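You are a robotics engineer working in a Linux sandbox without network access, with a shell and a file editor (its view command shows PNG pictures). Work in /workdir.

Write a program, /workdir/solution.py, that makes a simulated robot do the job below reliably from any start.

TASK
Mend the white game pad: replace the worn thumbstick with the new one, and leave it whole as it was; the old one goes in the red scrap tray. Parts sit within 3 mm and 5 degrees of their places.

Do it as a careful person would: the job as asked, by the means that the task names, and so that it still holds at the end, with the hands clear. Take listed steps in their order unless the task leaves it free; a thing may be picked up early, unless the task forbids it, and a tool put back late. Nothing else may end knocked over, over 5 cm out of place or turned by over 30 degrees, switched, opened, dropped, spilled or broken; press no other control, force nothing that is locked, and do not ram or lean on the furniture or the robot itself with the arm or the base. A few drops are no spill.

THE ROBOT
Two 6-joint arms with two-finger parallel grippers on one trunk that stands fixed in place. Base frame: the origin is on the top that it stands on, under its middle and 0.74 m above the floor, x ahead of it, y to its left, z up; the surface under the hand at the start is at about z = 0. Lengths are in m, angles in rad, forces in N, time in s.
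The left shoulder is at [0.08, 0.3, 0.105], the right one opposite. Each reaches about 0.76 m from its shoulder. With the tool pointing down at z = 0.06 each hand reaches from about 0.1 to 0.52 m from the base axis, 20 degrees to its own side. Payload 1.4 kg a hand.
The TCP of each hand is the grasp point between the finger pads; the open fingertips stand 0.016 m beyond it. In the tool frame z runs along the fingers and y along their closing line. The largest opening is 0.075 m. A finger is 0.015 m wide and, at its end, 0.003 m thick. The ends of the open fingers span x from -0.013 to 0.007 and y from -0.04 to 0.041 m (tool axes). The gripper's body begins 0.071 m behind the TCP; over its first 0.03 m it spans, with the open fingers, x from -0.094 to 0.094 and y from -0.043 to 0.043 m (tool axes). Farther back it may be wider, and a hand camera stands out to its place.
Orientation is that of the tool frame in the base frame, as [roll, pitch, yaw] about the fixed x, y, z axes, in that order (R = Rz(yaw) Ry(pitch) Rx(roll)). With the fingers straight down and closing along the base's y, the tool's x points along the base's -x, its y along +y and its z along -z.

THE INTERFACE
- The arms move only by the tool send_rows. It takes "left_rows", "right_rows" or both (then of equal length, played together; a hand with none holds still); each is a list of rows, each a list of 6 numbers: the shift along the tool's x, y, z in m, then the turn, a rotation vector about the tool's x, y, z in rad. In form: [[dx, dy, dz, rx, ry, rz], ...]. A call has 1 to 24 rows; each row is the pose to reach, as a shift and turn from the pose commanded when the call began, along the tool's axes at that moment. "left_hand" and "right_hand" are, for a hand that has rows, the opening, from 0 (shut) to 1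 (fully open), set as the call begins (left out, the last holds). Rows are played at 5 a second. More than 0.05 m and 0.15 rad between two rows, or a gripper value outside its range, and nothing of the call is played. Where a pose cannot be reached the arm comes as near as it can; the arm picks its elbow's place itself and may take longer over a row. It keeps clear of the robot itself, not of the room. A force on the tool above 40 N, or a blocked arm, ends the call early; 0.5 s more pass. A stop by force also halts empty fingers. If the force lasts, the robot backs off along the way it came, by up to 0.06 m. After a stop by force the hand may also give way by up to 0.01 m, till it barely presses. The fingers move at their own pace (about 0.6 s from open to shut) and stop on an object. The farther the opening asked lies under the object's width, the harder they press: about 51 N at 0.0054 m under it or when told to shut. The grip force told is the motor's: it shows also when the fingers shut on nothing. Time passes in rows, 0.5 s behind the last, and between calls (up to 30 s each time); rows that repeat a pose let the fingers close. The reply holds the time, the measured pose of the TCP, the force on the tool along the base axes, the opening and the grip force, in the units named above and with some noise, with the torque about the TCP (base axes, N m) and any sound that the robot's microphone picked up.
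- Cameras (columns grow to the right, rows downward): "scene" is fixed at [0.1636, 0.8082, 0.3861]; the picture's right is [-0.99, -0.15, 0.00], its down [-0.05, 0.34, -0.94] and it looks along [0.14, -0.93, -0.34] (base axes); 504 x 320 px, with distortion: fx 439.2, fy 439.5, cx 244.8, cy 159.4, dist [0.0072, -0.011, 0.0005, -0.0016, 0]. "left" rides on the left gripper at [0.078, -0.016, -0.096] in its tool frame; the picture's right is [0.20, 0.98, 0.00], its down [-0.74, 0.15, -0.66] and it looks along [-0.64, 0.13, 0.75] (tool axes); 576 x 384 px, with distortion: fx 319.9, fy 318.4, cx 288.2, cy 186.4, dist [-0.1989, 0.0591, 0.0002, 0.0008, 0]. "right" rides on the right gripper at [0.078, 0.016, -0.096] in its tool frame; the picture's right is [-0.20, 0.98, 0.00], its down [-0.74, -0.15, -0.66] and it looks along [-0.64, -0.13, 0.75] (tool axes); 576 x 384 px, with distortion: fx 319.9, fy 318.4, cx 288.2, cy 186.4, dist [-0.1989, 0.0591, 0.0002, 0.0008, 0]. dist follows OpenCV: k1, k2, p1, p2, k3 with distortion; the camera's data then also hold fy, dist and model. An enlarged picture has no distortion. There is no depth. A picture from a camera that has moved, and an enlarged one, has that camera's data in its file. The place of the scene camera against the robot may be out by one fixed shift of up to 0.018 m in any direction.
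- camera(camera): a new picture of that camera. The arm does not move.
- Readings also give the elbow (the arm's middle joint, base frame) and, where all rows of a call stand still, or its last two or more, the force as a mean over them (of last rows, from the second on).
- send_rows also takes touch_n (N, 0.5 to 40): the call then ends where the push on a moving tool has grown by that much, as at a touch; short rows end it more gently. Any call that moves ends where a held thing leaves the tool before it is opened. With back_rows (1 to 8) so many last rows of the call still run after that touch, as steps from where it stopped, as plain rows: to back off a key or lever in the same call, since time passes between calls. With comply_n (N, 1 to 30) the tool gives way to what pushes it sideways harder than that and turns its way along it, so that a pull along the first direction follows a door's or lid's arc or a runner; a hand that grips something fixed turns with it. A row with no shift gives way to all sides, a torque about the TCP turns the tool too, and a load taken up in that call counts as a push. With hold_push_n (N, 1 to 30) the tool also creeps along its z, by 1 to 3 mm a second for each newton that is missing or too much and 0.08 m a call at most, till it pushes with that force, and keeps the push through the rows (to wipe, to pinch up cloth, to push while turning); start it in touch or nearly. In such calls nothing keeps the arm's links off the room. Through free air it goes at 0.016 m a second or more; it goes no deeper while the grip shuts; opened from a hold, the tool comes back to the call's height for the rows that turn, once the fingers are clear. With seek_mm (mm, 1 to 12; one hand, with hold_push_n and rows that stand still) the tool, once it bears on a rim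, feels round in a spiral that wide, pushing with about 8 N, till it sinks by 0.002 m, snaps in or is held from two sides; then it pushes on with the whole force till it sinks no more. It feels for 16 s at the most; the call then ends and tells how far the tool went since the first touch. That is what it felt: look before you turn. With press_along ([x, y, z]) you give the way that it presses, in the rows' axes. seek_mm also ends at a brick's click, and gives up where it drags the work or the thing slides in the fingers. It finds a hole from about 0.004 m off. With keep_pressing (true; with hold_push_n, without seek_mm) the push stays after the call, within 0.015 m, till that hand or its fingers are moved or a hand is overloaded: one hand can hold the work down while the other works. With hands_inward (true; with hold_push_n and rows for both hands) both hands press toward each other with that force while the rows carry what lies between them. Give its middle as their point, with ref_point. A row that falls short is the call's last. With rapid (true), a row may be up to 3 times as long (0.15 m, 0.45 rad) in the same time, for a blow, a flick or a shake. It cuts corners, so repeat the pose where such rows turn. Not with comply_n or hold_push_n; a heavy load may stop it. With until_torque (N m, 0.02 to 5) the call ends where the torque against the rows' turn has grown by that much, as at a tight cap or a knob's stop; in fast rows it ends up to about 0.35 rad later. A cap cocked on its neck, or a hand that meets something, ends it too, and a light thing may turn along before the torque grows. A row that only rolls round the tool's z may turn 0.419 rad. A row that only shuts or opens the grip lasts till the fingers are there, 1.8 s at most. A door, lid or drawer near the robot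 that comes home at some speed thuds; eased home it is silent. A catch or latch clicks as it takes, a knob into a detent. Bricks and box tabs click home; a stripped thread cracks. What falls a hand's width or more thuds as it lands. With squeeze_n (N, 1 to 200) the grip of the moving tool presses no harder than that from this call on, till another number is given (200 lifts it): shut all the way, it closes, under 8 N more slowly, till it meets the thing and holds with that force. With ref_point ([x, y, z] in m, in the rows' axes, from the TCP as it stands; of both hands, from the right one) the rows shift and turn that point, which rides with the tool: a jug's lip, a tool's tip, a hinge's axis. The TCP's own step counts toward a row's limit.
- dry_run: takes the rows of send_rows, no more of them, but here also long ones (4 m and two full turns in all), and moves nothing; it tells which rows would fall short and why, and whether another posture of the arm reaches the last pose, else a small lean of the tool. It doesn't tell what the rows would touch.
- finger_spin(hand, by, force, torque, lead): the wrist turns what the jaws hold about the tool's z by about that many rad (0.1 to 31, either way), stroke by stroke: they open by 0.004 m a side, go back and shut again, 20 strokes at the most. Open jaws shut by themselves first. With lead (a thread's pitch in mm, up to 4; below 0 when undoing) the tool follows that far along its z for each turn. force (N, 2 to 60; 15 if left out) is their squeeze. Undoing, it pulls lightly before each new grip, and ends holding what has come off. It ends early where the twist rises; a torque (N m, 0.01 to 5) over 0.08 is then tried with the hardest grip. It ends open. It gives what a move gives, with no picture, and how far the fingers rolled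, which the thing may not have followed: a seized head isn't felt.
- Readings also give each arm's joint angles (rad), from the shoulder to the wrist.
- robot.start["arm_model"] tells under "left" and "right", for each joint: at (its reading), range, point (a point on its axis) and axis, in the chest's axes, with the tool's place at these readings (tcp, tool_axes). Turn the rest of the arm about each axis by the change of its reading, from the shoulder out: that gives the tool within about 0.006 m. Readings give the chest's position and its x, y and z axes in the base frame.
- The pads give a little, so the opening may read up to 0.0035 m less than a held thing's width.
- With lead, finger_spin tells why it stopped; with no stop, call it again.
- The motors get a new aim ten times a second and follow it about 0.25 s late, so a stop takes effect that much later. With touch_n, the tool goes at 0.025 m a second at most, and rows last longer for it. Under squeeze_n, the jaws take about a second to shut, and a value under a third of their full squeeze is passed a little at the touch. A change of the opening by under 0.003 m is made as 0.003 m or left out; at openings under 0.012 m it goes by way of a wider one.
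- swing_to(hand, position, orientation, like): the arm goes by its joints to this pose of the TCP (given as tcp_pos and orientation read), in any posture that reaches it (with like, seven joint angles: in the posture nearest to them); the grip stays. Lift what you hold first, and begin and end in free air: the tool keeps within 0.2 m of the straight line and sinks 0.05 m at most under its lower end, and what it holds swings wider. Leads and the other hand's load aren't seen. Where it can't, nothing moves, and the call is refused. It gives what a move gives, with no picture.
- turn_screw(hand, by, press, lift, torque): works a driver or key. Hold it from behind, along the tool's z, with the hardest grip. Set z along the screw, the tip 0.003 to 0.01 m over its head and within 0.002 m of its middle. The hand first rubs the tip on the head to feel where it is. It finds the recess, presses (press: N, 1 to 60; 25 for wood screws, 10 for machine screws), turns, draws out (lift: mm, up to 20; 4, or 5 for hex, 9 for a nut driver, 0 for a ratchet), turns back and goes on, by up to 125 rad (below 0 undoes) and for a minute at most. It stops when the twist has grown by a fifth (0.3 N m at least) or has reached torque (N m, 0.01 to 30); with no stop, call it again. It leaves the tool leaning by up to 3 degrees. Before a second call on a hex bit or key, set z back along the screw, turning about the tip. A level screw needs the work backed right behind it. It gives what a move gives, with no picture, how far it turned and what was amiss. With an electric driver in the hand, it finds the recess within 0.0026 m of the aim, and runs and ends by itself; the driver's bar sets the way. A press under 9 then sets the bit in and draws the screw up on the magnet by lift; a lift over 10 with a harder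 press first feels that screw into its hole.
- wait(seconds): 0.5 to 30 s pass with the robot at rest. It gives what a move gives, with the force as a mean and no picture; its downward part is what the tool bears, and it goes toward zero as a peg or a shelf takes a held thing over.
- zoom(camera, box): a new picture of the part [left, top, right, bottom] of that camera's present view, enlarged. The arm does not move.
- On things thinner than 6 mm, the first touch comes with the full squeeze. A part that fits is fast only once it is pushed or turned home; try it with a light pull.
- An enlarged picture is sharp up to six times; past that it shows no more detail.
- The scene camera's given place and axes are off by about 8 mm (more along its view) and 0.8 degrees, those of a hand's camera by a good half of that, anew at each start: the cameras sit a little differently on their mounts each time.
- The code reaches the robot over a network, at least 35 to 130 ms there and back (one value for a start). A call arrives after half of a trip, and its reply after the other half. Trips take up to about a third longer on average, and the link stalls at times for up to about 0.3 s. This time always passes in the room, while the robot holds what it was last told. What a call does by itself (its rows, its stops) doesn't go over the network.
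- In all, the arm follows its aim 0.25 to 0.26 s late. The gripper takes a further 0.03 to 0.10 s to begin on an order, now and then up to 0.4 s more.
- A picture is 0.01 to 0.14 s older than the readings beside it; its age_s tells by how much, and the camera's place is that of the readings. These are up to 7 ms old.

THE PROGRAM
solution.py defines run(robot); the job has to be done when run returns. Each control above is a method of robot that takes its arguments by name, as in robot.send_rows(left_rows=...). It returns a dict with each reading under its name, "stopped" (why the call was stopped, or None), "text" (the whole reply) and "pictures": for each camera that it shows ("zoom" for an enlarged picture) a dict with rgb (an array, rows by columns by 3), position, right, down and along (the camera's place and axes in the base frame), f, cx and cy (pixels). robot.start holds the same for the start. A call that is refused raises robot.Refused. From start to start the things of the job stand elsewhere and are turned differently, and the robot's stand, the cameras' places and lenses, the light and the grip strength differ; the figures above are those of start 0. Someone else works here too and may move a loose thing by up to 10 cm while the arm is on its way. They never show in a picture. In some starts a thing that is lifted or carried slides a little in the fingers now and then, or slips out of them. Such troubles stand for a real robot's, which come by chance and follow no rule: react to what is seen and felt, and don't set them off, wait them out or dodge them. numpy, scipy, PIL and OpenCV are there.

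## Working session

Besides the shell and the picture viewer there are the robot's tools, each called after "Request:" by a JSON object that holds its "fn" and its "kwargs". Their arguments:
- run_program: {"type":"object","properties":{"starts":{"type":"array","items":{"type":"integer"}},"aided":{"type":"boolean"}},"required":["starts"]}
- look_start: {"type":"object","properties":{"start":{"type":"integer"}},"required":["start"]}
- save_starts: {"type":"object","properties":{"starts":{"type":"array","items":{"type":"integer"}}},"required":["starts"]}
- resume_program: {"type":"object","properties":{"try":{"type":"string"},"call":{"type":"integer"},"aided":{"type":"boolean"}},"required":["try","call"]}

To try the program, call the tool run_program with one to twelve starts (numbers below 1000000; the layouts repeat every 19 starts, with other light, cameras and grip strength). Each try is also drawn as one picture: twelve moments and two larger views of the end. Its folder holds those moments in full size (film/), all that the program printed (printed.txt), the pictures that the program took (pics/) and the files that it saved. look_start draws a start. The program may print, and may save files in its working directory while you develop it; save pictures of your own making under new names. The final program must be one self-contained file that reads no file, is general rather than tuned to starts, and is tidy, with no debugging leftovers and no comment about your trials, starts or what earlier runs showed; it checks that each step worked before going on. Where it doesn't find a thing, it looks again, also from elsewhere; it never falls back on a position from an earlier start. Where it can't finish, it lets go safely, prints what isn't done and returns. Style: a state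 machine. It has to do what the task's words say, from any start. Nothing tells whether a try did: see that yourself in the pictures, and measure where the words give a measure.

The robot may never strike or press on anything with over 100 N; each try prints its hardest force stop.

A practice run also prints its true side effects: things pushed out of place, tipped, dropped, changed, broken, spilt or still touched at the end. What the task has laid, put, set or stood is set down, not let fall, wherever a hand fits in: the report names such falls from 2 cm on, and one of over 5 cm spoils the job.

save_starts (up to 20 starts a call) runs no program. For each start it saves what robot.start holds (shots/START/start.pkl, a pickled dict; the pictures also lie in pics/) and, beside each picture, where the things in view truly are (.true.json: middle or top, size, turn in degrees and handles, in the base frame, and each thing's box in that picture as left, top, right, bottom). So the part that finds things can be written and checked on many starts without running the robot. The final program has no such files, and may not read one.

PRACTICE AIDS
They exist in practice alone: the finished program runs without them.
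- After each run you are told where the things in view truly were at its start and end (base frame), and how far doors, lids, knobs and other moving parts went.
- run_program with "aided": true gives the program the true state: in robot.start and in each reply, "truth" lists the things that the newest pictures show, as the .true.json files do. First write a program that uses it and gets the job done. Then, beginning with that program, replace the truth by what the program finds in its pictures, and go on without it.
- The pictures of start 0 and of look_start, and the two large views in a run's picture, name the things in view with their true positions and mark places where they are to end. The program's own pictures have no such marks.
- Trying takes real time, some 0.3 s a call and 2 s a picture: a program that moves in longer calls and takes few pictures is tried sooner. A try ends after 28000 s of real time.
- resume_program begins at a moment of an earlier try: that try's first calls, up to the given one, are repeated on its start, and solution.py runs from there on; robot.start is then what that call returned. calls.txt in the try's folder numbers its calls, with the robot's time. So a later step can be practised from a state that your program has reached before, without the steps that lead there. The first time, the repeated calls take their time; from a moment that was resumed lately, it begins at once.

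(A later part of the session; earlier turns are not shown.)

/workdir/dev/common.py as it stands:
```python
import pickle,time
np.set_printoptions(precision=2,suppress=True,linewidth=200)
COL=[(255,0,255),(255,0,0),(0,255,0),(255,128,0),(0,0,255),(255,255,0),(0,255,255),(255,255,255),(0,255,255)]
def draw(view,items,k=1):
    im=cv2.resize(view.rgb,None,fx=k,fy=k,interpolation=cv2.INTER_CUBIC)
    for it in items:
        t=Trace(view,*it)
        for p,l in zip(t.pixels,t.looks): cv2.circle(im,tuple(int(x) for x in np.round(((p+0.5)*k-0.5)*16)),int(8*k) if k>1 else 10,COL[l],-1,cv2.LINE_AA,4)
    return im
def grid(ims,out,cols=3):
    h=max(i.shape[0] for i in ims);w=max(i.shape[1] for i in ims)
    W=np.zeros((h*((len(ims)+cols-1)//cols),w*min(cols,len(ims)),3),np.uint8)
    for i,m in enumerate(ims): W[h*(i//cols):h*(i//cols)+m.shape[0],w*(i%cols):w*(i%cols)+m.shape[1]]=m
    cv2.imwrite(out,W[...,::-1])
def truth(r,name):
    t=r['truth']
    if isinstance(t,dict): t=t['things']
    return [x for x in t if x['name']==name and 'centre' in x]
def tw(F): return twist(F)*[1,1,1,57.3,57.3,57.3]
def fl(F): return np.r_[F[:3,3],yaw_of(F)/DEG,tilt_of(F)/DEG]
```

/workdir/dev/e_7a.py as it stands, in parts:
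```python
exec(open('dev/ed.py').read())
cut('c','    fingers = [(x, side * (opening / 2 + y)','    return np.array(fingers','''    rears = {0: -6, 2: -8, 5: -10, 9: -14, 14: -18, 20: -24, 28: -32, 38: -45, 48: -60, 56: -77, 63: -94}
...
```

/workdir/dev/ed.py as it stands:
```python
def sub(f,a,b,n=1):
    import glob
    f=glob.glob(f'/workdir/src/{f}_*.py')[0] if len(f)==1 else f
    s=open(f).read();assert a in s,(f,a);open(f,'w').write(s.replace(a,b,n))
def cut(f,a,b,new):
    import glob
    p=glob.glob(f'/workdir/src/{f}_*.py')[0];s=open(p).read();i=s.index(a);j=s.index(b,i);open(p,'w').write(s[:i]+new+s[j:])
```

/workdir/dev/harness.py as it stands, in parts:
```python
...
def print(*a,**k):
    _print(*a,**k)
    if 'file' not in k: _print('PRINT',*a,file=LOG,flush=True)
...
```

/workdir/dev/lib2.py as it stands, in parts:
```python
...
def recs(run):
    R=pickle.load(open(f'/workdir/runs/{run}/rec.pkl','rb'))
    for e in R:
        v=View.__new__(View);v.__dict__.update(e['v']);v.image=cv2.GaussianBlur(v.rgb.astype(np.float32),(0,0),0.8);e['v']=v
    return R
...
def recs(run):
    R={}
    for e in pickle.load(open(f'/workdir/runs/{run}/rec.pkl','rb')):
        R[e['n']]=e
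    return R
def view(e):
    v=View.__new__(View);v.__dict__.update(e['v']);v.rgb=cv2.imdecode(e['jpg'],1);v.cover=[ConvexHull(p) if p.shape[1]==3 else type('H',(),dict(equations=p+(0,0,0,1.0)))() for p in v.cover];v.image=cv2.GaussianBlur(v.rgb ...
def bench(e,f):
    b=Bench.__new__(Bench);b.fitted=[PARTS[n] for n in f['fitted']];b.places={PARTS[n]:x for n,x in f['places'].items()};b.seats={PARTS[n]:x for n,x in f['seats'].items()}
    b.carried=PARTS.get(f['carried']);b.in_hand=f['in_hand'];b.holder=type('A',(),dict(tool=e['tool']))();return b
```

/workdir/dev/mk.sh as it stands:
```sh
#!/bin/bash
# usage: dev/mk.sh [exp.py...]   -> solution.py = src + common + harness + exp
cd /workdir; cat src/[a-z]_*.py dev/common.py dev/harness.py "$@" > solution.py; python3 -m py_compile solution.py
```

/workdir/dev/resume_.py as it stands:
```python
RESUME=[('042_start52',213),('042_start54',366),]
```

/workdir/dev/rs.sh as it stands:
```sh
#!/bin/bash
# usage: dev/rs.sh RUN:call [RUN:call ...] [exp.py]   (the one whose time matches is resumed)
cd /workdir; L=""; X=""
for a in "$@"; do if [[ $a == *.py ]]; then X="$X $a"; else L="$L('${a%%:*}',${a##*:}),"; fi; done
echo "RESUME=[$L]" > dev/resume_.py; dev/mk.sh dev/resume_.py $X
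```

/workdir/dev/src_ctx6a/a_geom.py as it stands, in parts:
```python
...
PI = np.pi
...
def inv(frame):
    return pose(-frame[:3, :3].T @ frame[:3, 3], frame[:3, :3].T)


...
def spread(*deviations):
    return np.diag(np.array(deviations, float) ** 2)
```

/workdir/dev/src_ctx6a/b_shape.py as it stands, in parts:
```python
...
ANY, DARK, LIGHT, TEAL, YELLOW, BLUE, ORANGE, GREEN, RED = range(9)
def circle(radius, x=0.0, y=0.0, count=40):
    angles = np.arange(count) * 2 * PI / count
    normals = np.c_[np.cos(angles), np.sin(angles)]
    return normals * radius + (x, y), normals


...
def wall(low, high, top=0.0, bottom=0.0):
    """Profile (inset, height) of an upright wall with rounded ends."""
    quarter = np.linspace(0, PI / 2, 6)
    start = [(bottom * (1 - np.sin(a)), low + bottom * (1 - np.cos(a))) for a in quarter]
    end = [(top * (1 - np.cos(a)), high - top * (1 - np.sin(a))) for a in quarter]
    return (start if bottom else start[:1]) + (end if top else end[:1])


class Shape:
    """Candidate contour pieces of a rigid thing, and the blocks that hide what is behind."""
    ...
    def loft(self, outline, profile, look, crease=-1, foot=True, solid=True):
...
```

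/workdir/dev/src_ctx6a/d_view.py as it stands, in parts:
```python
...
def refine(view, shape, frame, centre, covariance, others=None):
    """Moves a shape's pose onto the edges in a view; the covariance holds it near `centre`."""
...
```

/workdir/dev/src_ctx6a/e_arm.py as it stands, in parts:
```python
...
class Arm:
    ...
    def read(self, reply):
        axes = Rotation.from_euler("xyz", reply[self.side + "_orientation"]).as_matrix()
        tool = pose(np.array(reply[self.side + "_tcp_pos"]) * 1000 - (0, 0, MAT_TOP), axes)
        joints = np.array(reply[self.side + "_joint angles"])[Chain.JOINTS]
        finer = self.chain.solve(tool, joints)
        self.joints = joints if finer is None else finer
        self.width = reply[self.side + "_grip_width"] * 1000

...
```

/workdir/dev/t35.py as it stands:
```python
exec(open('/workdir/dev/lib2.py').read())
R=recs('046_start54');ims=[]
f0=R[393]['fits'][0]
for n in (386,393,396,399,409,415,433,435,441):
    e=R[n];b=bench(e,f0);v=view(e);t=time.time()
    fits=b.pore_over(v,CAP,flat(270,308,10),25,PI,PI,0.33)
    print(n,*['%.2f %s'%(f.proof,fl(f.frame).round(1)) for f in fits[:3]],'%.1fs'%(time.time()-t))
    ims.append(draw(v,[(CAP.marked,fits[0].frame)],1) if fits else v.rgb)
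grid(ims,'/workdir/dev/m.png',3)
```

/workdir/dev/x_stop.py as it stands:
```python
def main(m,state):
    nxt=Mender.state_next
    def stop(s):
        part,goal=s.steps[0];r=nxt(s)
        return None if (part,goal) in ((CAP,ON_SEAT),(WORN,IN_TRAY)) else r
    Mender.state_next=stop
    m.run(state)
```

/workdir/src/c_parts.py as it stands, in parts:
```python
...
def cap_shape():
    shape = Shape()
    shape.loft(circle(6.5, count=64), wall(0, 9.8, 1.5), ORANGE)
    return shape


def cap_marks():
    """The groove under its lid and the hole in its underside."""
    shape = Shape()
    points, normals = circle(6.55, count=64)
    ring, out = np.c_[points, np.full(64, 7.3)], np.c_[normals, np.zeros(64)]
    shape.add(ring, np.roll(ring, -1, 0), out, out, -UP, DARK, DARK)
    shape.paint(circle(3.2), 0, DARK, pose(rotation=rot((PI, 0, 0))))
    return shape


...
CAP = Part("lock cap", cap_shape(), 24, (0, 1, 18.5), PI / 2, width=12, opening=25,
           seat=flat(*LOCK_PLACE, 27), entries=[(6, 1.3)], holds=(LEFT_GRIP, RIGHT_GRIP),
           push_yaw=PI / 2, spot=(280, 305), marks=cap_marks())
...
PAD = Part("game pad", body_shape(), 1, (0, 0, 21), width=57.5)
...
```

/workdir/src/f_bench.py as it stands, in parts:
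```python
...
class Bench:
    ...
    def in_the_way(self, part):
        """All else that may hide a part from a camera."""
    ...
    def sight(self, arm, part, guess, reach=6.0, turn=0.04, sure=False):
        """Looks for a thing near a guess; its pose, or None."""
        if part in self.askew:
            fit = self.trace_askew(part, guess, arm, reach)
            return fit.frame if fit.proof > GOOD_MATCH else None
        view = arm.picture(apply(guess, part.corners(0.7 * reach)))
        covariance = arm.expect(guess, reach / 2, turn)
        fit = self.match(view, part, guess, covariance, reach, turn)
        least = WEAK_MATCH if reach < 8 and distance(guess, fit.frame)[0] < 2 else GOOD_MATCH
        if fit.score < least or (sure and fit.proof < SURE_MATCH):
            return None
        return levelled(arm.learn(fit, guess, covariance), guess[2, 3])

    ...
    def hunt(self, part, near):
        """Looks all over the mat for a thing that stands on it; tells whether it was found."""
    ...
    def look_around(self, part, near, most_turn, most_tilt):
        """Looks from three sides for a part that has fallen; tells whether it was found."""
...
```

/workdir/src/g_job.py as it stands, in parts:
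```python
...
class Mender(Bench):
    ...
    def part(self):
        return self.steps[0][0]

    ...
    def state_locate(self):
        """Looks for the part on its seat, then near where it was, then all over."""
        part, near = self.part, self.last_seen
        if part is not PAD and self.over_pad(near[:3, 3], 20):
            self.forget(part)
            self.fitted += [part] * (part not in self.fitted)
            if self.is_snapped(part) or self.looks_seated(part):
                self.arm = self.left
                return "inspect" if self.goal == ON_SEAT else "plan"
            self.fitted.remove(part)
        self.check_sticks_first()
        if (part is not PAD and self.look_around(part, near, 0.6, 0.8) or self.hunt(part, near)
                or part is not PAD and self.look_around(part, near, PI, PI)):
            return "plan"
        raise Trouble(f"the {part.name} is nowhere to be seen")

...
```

```bash
cd /workdir && python3 - <<'E'
exec(open('dev/ed.py').read())
sub('c','wall(0, 9.8, 1.5), ORANGE','wall(0, 9.2, 0.8), ORANGE')
sub('c','np.full(64, 7.3)','np.full(64, 6.7)')
E
cat > dev/t37.py <<'E'
exec(open('/workdir/dev/lib2.py').read())
old=Shape();old.loft(circle(6.5,count=64),wall(0,9.8,1.5),ORANGE)
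out={True:[],False:[]}
for s in (33,39,47,48,49,51,53):
    R=recs(f'042_start{s}')
    for n,e in R.items():
        for f in e['fits']:
            if f['part']=='lock cap' and f['score']>0.4 and f['carried'] is None:
                b=bench(e,f);v=view(e);cov=spread(1,1,1,.02,.02,.02);o=b.in_the_way(CAP)
                a=refine(v,old,f['frame'],f['frame'],cov,o);c=refine(v,CAP.shape,f['frame'],f['frame'],cov,o)
                out['lock cap' in f['fitted']].append([a.score,c.score,*(inv(e['tool'])[:3,:3]@(c.frame-a.frame)[:3,3])])
for k,v in out.items(): v=np.array(v);print(k,len(v),v.mean(0),v.std(0),v.min(0))
E
python3 dev/t37.py; python3 dev/t35.py | cut -c1-130
```

```text
True 13 [ 0.81  0.81 -0.03  0.01 -0.01] [0.1  0.1  0.03 0.01 0.05] [ 0.57  0.58 -0.08 -0.   -0.1 ]
False 30 [ 0.91  0.92  0.09 -0.02 -0.17] [0.09 0.08 0.08 0.02 0.13] [ 0.55  0.6  -0.03 -0.06 -0.36]
386 0.76 [276.4 304.5   6.2  -9.1  89.4] 0.56 [270.5 311.6   5.6 -11.7  90. ] 0.47 [270.3 310.3   7.3  -7.4 105.3] 15.4s
393 0.94 [275.6 303.3  -0.2   6.   86.6] 0.93 [274.7 303.7   2.1  -3.7  86.4] 0.87 [269.6 309.7   0.5   0.7  45.4] 4.2s
396 0.96 [274.5 304.2   4.  -11.8  88.7] 0.76 [269.7 310.1   1.6  -0.4  45.1] 0.40 [273.2 308.7   4.2   0.3  35.6] 13.9s
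399 0.95 [273.7 305.    5.7   6.2  90.5] 0.74 [267.6 311.8   5.5   7.1  90. ] 0.35 [267.6 303.8  26.9  -0.2  76.8] 13.9s
409 0.93 [274.5 304.2   5.    5.9  89.8] 0.69 [268.4 311.    5.  -11.6  88.8] 0.34 [269.5 303.3  15.4  -0.6  73.7] 16.8s
415 0.92 [272.6 303.8   3.7   6.9  89.6] 0.66 [266.4 310.7   3.6   6.2  92.4] 0.36 [266.5 310.7   0.9  -1.3  57.6] 18.1s
433 0.94 [278.  302.9  -0.5   5.8  87.1] 0.79 [274.1 308.3  -4.2  -0.6  37.6] 0.77 [274.6 304.2   6.6   3.6  91.1] 5.2s
435 0.97 [276.4 303.6   3.3 -13.2  89. ] 0.75 [272.4 309.1  -0.2   0.1  39.3] 0.41 [272.1 309.2   9.3  -0.2  38.2] 14.0s
441 0.97 [275.4 304.2   3.9   7.2  89.4] 0.72 [270.2 310.3   1.8  -3.1  58.3] 0.36 [277.  309.4  -2.8  -6.7  71.9] 14.6s
```

```bash
cd /workdir && dev/rs.sh 046_start54:387 dev/x_stop.py && tail -3 runs/046_start54/calls.txt | cut -c1-100
```

```text
622 1366.8 s send_rows
623 1371.9 s send_rows
624 1373.1 s send_rows
```

Request:
{"fn": "resume_program", "kwargs": {"try": "046_start54", "call": 387}}

```text
start 54: the program ran to its end; ended at 981 s after 129 calls; force stops 0; side effects: none; picture: runs/047_start54/film.png
truly, at the start (base frame, m): game pad body middle [0.296, 0.197, 0.029], turned -118.0 degrees; thumbstick middle [0.286, -0.074, 0.027], turned -169.0 degrees; thumbstick middle [0.298, 0.167, 0.041], turned -118.0 degrees; stick bracket middle [0.313, 0.188, 0.029], turned -118.0 degrees; face plate middle [0.316, 0.187, 0.033], turned -118.0 degrees; direction cross middle [0.348, 0.228, 0.051], turned -118.0 degrees; button disc middle [0.3, 0.137, 0.052], turned -118.0 degrees; worn thumbstick middle [0.322, 0.213, 0.041], turned -118.0 degrees; red scrap tray middle [0.305, -0.19, 0.019], turned -90.0 degrees; beige work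 mat middle [0.305, 0.065, 0.003], turned -90.0 degrees; white usb plug middle [0.386, 0.55, 0.006], turned -180.0 degrees; white usb plug middle [0.424, 0.55, 0.006], turned 180.0 degrees; blue usb plug middle [0.461, 0.55, 0.006], turned -180.0 degrees; blue usb plug middle [0.499, 0.55, 0.006], turned 180.0 degrees; game pad leaflet middle [0.635, -0.057, 0.133], turned -95.0 degrees; white usb lead middle [0.405, 0.671, 0.003]
truly, at the end (base frame, m): game pad body middle [0.304, 0.055, 0.029], turned -36.0 degrees; thumbstick middle [0.292, 0.083, 0.041], turned 143.0 degrees; thumbstick middle [0.335, 0.052, 0.041], turned -36.0 degrees; stick bracket middle [0.316, 0.071, 0.029], turned -37.0 degrees; lock cap middle [0.263, 0.302, 0.012], turned 41.0 degrees; face plate middle [0.359, 0.187, 0.019], turned -37.0 degrees; direction cross middle [0.245, 0.185, 0.011], turned -36.0 degrees; button disc middle [0.266, 0.242, 0.011], turned -37.0 degrees; worn thumbstick middle [0.313, -0.184, 0.031], turned -93.0 degrees; red scrap tray top [0.306, -0.189, 0.01], turned -90.0 degrees; red scrap tray middle [0.306, -0.189, 0.019], turned -90.0 degrees; beige work mat middle [0.306, 0.066, 0.003], turned -90.0 degrees; game pad leaflet middle [0.635, -0.057, 0.133], turned -95.0 degrees
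Trouble in state 'grasp': the left arm cannot reach [264. 317.   8.]
Trouble in state 'grasp': the lock cap is not where it was
Trouble in state 'grasp': the left arm cannot reach [267. 318.  11.]
Trouble in state 'grasp': the left arm cannot reach [248. 336.  24.]
Trouble in state 'grasp': the lock cap is not where it was
Not done: lock cap onto its seat
Not done: face plate onto its seat
Not done: direction cross onto its seat
Not done: button disc onto its seat
Not done: game pad back
```

```bash
cd /workdir && cut -c1-170 runs/047_start54/log.txt | head -120
```

```text
resumed ('046_start54', 387)
[387] RECOVER ('lock cap', 'onto its seat') t=652 real=19
   grip (25,) w 24.7
[390] LOCATE ('lock cap', 'onto its seat') t=656 real=23
   #392 l pad 0.96 len 4 d [ 3.3  4.6  0.6  0.1 -0.2 -0.2]
   PORE #393 0.86 [270.4 309.1  -1.5 -38.2  44. ] 0.74 [267.3 310.6   5.7 -37.2  47.3] 0.55 [271.7 303.3  -4.8 -34.6  48.5]
   ASKEW #394 0.77 [268.4 310.4   4.6 -37.9  45. ] d [-5.8  1.   2.9  0.5  0.9  0.4]
   ASKEW #395 0.77 [268.4 310.5   4.7 -38.6  45.8] d [ 1.4  0.4 -0.2  1.9 -2.2 -0.3]
   PORE #396 0.39 [268.1 304.7   4.7 -36.9  61.5] 0.36 [270.2 303.9  -0.8 -36.2  58.7]
   PORE #396 0.39 [268.  304.7   4.7 -37.   61.6] 0.35 [271.1 303.5  -2.7 -36.6  57.8]
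   ASKEW #396 0.39 [267.7 304.9   5.7 -37.   61.6] d [ -4.1  -8.5   6.3 -13.1   3.7  -0.4]
[396] PLAN ('lock cap', 'onto its seat') t=662 real=39
[396] PLAN_PINCH ('lock cap', 'onto its seat') t=662 real=39
   pinch left part [268.4 310.4   4.6 -37.9  45. ] grasp [-4.3  1.2 14.8] lean 21 24 12 20
[396] FIND ('lock cap', 'onto its seat') t=662 real=40
   #398 l pad 0.93 len 1 d [ 2.4  1.9  0.8  0.2 -0.3 -0.3]
   PORE #399 0.72 [267.2 309.7   4.7 -34.8  64.9] 0.39 [269.5 309.5  -3.9 -37.7  52.4]
   PORE #399 0.72 [267.2 309.7   4.7 -34.7  64.9]
   ASKEW #399 0.72 [267.  309.8   5.9 -34.8  64.9] d [-1.6 -1.1  0.7  1.7 20.4  0.6]
[399] PLAN ('lock cap', 'onto its seat') t=675 real=50
[399] PLAN_PINCH ('lock cap', 'onto its seat') t=675 real=50
   pinch left part [267.  309.8   5.9 -34.8  64.9] grasp [-7.9  2.1 12.2] lean 17 48 12 26
[399] FIND ('lock cap', 'onto its seat') t=675 real=51
   #402 l pad 0.82 len 9 d [-1.2 -4.7 -2.5 -0.4  0.8 -0.4]
   PORE #403 0.73 [269.  310.8   4.7 -34.8  61.4] 0.29 [264.5 310.7  16.4 -32.3  64.3]
   ASKEW #403 0.73 [268.8 310.9   5.7 -34.8  61.4] d [ 0.9  1.9  0.2 -1.1 -3.4 -0. ]
[403] GRASP ('lock cap', 'onto its seat') t=684 real=60
   land [-0.6  0.2 -2.5 -0.3 -0.2  0.1] lead [-10.  27.  20. -28. -22. -17.]
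   PORE #405 0.67 [270.5 309.2   4.9 -39.2  46.8]
   PORE #405 0.67 [270.4 309.3   5.  -39.7  46.9]
   ASKEW #405 0.67 [270.5 309.2   4.9 -39.2  46.8] d [  1.8  -0.2   1.7  -0.4 -15.1  -2.3]
   land [ 0.5 -0.2 -0.   0.   0.5 -0.2] lead [-11.  25.  22. -31. -25. -20.]
   PORE #407 0.49 [272.5 307.3   2.9 -39.4  15.7] 0.29 [274.9 304.9  -2.9 -36.3  19.9] 0.27 [270.  309.5   7.2 -41.1  31.2]
   PORE #407 0.49 [272.5 307.3   2.9 -40.   15.6]
   ASKEW #407 0.49 [272.5 307.3   2.9 -39.4  15.7] d [  3.4  -0.4   0.6  -7.9 -30.2   0.4]
   land [-0.5  1.1 -2.6 -0.1  0.3 -0.5] lead [ -9.  25.  27. -37. -27. -21.]
   PORE #409 0.38 [276.  303.9   1.7 -39.3  24.7] 0.35 [280.4 301.6  -2.4 -41.9  11. ] 0.35 [279.5 299.3  -3.  -38.9   6.1]
   PORE #409 0.47 [275.8 305.    3.4 -37.2  44.2]
   ASKEW #409 0.47 [274.  306.9   4.5 -37.2  44.2] d [  1.    0.8   1.9  -4.6 -58.4   4.8]
PRINT Trouble in state 'grasp': the left arm cannot reach [264. 317.   8.]
[409] RECOVER ('lock cap', 'onto its seat') t=708 real=99
   grip (26,) w 26.0
[412] LOCATE ('lock cap', 'onto its seat') t=721 real=113
   #414 l pad 0.96 len 4 d [-0.6  2.5 -0.4  0.   0.1  0.2]
   PORE #415 0.87 [271.5 309.5  -0.2 -39.6  44.1] 0.63 [267.1 311.7  10.1 -38.2  48.6] 0.57 [272.4 303.7  -2.8 -36.2  48.8]
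   ASKEW #416 0.77 [268.6 310.6   4.6 -39.2  45. ] d [-5.4 -0.1  1.8  0.   0.9  0.3]
   ASKEW #417 0.77 [268.6 310.6   4.6 -38.9  45.7] d [ 5.2 -0.9 -2.3  1.7 -3.6  0.5]
   PORE #418 0.39 [268.  304.9   5.3 -38.1  61.8] 0.37 [269.7 304.2   1.1 -37.3  60.1]
   PORE #418 0.39 [267.9 305.    5.6 -38.1  62. ] 0.38 [268.6 304.7   3.7 -38.6  60.5]
   ASKEW #418 0.39 [267.8 305.    5.7 -38.1  62. ] d [ -4.3  -7.6   4.4 -13.2   2.5  -0.5]
[418] PLAN ('lock cap', 'onto its seat') t=724 real=130
[418] PLAN_PINCH ('lock cap', 'onto its seat') t=724 real=130
   pinch left part [268.6 310.6   4.6 -39.2  45. ] grasp [-4.3  1.2 14.8] lean 21 24 12 26
[418] FIND ('lock cap', 'onto its seat') t=724 real=130
   #420 l pad 1.00 len 0 d [ 1.2 -2.2  1.8  0.  -0.3 -0.4]
   PORE #421 0.73 [268.9 310.6   3.6 -35.9  63.6]
   ASKEW #421 0.73 [268.4 310.7   5.8 -35.9  63.6] d [-1.   0.2  0.7  0.6 19.3  0.7]
[421] PLAN ('lock cap', 'onto its seat') t=738 real=139
[421] PLAN_PINCH ('lock cap', 'onto its seat') t=738 real=139
   pinch left part [268.4 310.7   5.8 -35.9  63.6] grasp [-9.3  2.5 16.3] lean 24 40 12 26
[421] FIND ('lock cap', 'onto its seat') t=738 real=140
   #424 l pad 0.87 len 4 d [-0.6 -0.5  0.2  0.1 -0.2  0.3]
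   ASKEW #425 0.73 [268.1 311.7   6.2 -34.9  73.4] d [-0.7  0.6 -0.7  1.   9.9 -0.1]
[425] PLAN ('lock cap', 'onto its seat') t=746 real=145
[425] PLAN_PINCH ('lock cap', 'onto its seat') t=746 real=145
   pinch left part [268.1 311.7   6.2 -34.9  73.4] grasp [-8.8  2.4 11. ] lean 17 56 12 26
[425] FIND ('lock cap', 'onto its seat') t=746 real=146
   #427 l pad 0.85 len 7 d [-0.2 -0.2 -1.8 -0.1  0.5 -0.1]
   ASKEW #428 0.73 [268.8 311.2   5.7 -35.5  61.7] d [  0.8  -0.    0.7  -2.2 -11.5  -0.1]
[428] GRASP ('lock cap', 'onto its seat') t=749 real=149
   land [ 0.4 -0.2 -0.5 -0.2  0.  -0. ] lead [-10.  27.  22. -30. -24. -20.]
   PORE #430 0.54 [272.1 308.6   3.3 -39.6  29.8] 0.43 [268.8 311.3  10.1 -38.   36. ] 0.41 [270.5 309.9   6.4 -33.6  91.7]
   PORE #430 0.56 [272.3 308.4   2.9 -39.7  29. ]
   ASKEW #430 0.56 [272.2 308.5   3.1 -39.7  29. ] d [  4.4  -0.2   2.5  -3.8 -33.   -1.8]
   land [-0.3  1.7 -2.8 -0.2  0.1 -0.6] lead [ -8.  27.  27. -36. -25. -22.]
   PORE #432 0.36 [273.1 307.9   0.4 -37.9  15.3] 0.34 [283.8 298.1  -7.5 -38.3   6.8] 0.33 [271.3 310.2   1.8 -38.3  17.9]
   PORE #432 0.43 [275.6 306.2   2.7 -39.2  24.6] 0.38 [281.8 298.6  -5.7 -38.1   1.1] 0.37 [273.1 307.9   0.4 -37.6  15.3]
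   ASKEW #432 0.43 [275.6 306.2   2.7 -39.2  24.6] d [  3.8   0.5   1.4  -5.8 -51.4   3.6]
   PORE #433 0.41 [272.4 310.3   1.2 -40.9  22.8] 0.37 [278.9 302.7  -4.3 -37.8  15.2] 0.30 [278.7 304.8  -3.2 -43.9  23.4]
   PORE #433 0.41 [272.4 310.3   1.2 -41.   22.8] 0.40 [274.3 307.8   0.6 -40.5  11.7] 0.38 [274.  308.2   3.1 -43.3  12.6]
   ASKEW #433 0.41 [270.9 311.8   2.5 -41.   22.8] d [-2.5  1.5 -2.3  1.9 -7.6 -0.1]
PRINT Trouble in state 'grasp': the lock cap is not where it was
[433] RECOVER ('lock cap', 'onto its seat') t=764 real=199
   grip (26.5,) w 26.5
[436] LOCATE ('lock cap', 'onto its seat') t=785 real=211
   #438 l pad 0.95 len 4 d [-0.4  2.1 -0.2  0.   0.   0. ]
   PORE #439 0.87 [271.7 309.8  -0.  -41.3  44. ] 0.59 [272.2 304.1  -1.8 -38.7  50.4] 0.57 [266.1 312.8  13.2 -40.4  50.2]
   ASKEW #440 0.76 [269.  310.8   4.6 -41.   44.7] d [-5.1 -0.3  1.7  0.2  0.7  0.2]
   PORE #441 0.38 [268.  305.3   6.  -39.7  62.3] 0.37 [268.9 304.9   3.8 -39.5  60.9]
   PORE #441 0.38 [268.1 305.2   5.9 -39.6  62.1] 0.36 [270.5 304.3  -0.2 -39.5  59. ]
   ASKEW #441 0.38 [268.1 305.2   5.9 -39.6  62.1] d [ -3.7  -7.    3.7 -11.7   1.3  -0. ]
   ASKEW #442 0.75 [268.1 310.9   4.6 -41.6  45.7] d [ 8.2 -1.5 -3.5  0.7 -4.8 -0.3]
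[442] PLAN ('lock cap', 'onto its seat') t=788 real=231
[442] PLAN_PINCH ('lock cap', 'onto its seat') t=788 real=231
   pinch left part [269.  310.8   4.6 -41.   44.7] grasp [-4.3  1.2 14.8] lean 21 24 12 26
[442] FIND ('lock cap', 'onto its seat') t=788 real=231
   #444 l pad 0.99 len 0 d [ 1.1 -1.5  1.7 -0.1 -0.3 -0.2]
   PORE #445 0.70 [269.7 310.6   3.1 -38.5  62.5]
   PORE #445 0.70 [269.7 310.6   3.  -38.9  62.5]
   ASKEW #445 0.70 [269.1 310.8   5.8 -38.9  62.5] d [-0.8  0.4  0.9 -1.1 18.6 -0.6]
[445] PLAN ('lock cap', 'onto its seat') t=803 real=241
[445] PLAN_PINCH ('lock cap', 'onto its seat') t=803 real=241
   pinch left part [269.1 310.8   5.8 -38.9  62.5] grasp [-8.1  2.2 14.8] lean 23 40 12 26
[445] FIND ('lock cap', 'onto its seat') t=803 real=241
   #448 l pad 0.98 len 3 d [-0.3 -0.6 -0.7  0.1 -0.   0.2]
   ASKEW #449 0.75 [268.4 312.1   6.1 -37.6  71.4] d [-0.9  0.5 -1.1  0.   9.1  0. ]
[449] PLAN ('lock cap', 'onto its seat') t=814 real=247
[449] PLAN_PINCH ('lock cap', 'onto its seat') t=814 real=247
   pinch left part [268.4 312.1   6.1 -37.6  71.4] grasp [-10.8   2.9  14.8] lean 24 48 12 26
[449] FIND ('lock cap', 'onto its seat') t=814 real=248
   #451 l pad 0.81 len 9 d [-0.6  0.6  0.1  0.   0.3  0. ]
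   ASKEW #452 0.75 [269.  311.3   6.2 -37.5  73.2] d [ 0.2 -0.1  0.9  0.1  1.8 -0.1]
[452] PLAN ('lock cap', 'onto its seat') t=816 real=251
[452] PLAN_PINCH ('lock cap', 'onto its seat') t=816 real=251
   pinch left part [269.  311.3   6.2 -37.5  73.2] grasp [-10.4   2.8  12.1] lean 18 56 12 26
[452] FIND ('lock cap', 'onto its seat') t=816 real=252
   #455 l pad 0.87 len 8 d [ 0.5  0.1 -0.7 -0.1  0.1  0.1]
   ASKEW #456 0.74 [269.6 311.    5.8 -37.8  63.7] d [ 0.6  0.1  0.5 -1.5 -9.4  0. ]
[456] GRASP ('lock cap', 'onto its seat') t=821 real=255
   land [ 0.7  0.1  0.6 -0.1  0.2 -0. ] lead [ -8.  26.  22. -29. -23. -19.]
```

```bash
cd /workdir && python3 - <<'E'
exec(open('dev/ed.py').read())
sub('g','''        if (part is not PAD and self.look_around(part, near, 0.6, 0.8) or self.hunt(part, near)
                or part is not PAD and self.look_around(part, near, PI, PI)):
            return "plan"
''','''        likely = (0.6, 0.8) if part.long else (PI, PI)  # how far it may have turned and tilted
        if (part is not PAD and self.look_around(part, near, *likely) or self.hunt(part, near)
                or part is not PAD and self.look_around(part, near, PI, PI)):
            return "plan"
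''')
E
grep -h " pad " runs/042_start*/log.txt | awk '{for(i=1;i<=NF;i++) if($i=="len") print $(i+1)}' | sort -n | awk '{a[NR]=$1} END{print NR,a[1],a[5],a[20],a[int(NR/20)],a[int(NR/2)]}'; dev/rs.sh 046_start54:387 dev/x_stop.py
```

```text
949 14 15 17 21 61
```

Request:
{"fn": "resume_program", "kwargs": {"try": "046_start54", "call": 387}}

```text
start 54: the program ran to its end; ended at 771 s after 65 calls; force stops 0; side effects: none; picture: runs/048_start54/film.png
truly, at the start (base frame, m): game pad body middle [0.296, 0.197, 0.029], turned -118.0 degrees; thumbstick middle [0.286, -0.074, 0.027], turned -169.0 degrees; thumbstick middle [0.298, 0.167, 0.041], turned -118.0 degrees; stick bracket middle [0.313, 0.188, 0.029], turned -118.0 degrees; face plate middle [0.316, 0.187, 0.033], turned -118.0 degrees; direction cross middle [0.348, 0.228, 0.051], turned -118.0 degrees; button disc middle [0.3, 0.137, 0.052], turned -118.0 degrees; worn thumbstick middle [0.322, 0.213, 0.041], turned -118.0 degrees; red scrap tray middle [0.305, -0.19, 0.019], turned -90.0 degrees; beige work mat middle [0.305, 0.065, 0.003], turned -90.0 degrees; white usb plug middle [0.386, 0.55, 0.006], turned -180.0 degrees; white usb plug middle [0.424, 0.55, 0.006], turned 180.0 degrees; blue usb plug middle [0.461, 0.55, 0.006], turned -180.0 degrees; blue usb plug middle [0.499, 0.55, 0.006], turned 180.0 degrees; game pad leaflet middle [0.635, -0.057, 0.133], turned -95.0 degrees; white usb lead middle [0.405, 0.671, 0.003]
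truly, at the end (base frame, m): game pad body middle [0.304, 0.055, 0.029], turned -36.0 degrees; thumbstick middle [0.292, 0.083, 0.041], turned 144.0 degrees; thumbstick middle [0.334, 0.052, 0.041], turned -36.0 degrees; stick bracket middle [0.316, 0.071, 0.029], turned -37.0 degrees; lock cap middle [0.322, 0.08, 0.039], turned -42.0 degrees; face plate middle [0.358, 0.187, 0.019], turned -37.0 degrees; direction cross middle [0.244, 0.185, 0.011], turned -36.0 degrees; button disc middle [0.266, 0.242, 0.011], turned -37.0 degrees; worn thumbstick middle [0.312, -0.184, 0.031], turned -93.0 degrees; red scrap tray top [0.305, -0.189, 0.01], turned -90.0 degrees; beige work mat middle [0.306, 0.066, 0.003], turned -90.0 degrees; red scrap tray middle [0.305, -0.189, 0.019], turned -90.0 degrees; game pad leaflet middle [0.635, -0.057, 0.133], turned -95.0 degrees
Done: lock cap onto its seat
```

```bash
cd /workdir && python3 dev/lg.py 048_start54 -v 2>/dev/null | cut -c1-150 | grep -v "PORE\|land" | head -40; python3 - <<'E'
exec(open('dev/ed.py').read())
sub('f','if fit.score < least or (sure','if fit.score < least or fit.share < 0.07 or (sure')
E
dev/mk.sh
```

```text
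048_start54
resumed ('046_start54', 387)
[387] RECOVER t=652
grip (25,) w 24.7
[390] LOCATE t=656
#392 l pad 0.96 len 4 d [3.1 4.2 0.7 0.1 -0.2 -0.4]
ASKEW #394 0.98 [274.5 304.5 6.5 -29.2 88.7] d [5.6 -1.3 2.1 -0.4 -1.7 0.5]
ASKEW #395 0.97 [274.5 304.5 6.5 -41.2 88.7] d [8.8 -1. 3.9 -2.5 -4.1 0.7]
ASKEW #396 0.77 [269.6 310.4 4.6 -33. 45.1] d [-2.3 1.9 1.7 -0.6 -0.7 0.7]
[396] PLAN ('lock cap', 'onto its seat') t=662 real=29
[396] PLAN_PINCH t=662
pinch left part [274.5 304.5 6.5 -29.2 88.7] grasp [12. -3.2 13.2] lean 33 56 12 26
[396] FIND t=662
#399 l pad 0.00 len 0 d [0. 0. 0. 0. 0. 0.]
ASKEW #400 0.96 [273.9 305.8 6.5 -29.3 88.3] d [0.1 0.5 1.4 -0.1 0.5 0.1]
[400] GRASP t=685
ASKEW #402 0.96 [274.7 305.4 6.5 -27.2 88.4] d [0.1 0.3 -0.8 -0.1 -0.1 2.1]
ASKEW #404 0.95 [274.5 305.6 6.5 -24.1 88.4] d [-0. 0. 0.3 0. -0. 3.]
ASKEW #406 0.81 [275.2 305.6 6.5 -22.7 86.6] d [0.2 0.4 -0.5 0.7 1.6 1.4]
grip (0, 45) w 11.7
INHAND cap 0.58 [-0.4 0.1 -0.2 0. -1. 0.]
[409] UNLOAD t=697
unload to [279.5 303.5 2.2 -91.2 20.2] carry
[409] CARRY t=697
INHAND cap 0.96 [0.3 0. 0.3 0.2 1.9 -0.]
[413] SET_DOWN t=707
from z 24.8
dip 8 z 21.0 [-4.5 -1.2 9.6]
strain left 0 [-0. 0. 0.4 0. 0. 0.1] [-1.3 0.5 1.6]
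grip (41,) w 40.8
[419] LOCATE t=716
#423 l pad 0.96 len 4 d [-0.1 0.7 0.2 -0. -0. 0.1]
ASKEW #425 0.95 [273.7 306.1 0.1 -92. 0.9] d [-0.2 -1.8 -0.9 -5.7 1.8 -0.3]
ASKEW #426 0.94 [273.6 306.1 0.1 -91.3 0.9] d [0.1 -0.9 -4.4 -6.5 2.7 -0.2]
ASKEW #427 0.95 [273.6 306.1 0.1 -91.4 0.8] d [-0.9 -3.1 3.2 1.7 -0.8 -0.1]
#428 l cap 0.97 len 100 d [0.1 0.2 -0.8 -0. 0.2 -0.2]
[428] PLAN ('lock cap', 'onto its seat') t=725 real=94
way left [274. 306. 0. -92. 0.] -> [334. 87. 27. -35. 0.] True
[428] FIND t=725
#430 l cap 0.99 len 100 d [0.8 3.4 -0.2 -0. 0.1 -0.1]
```

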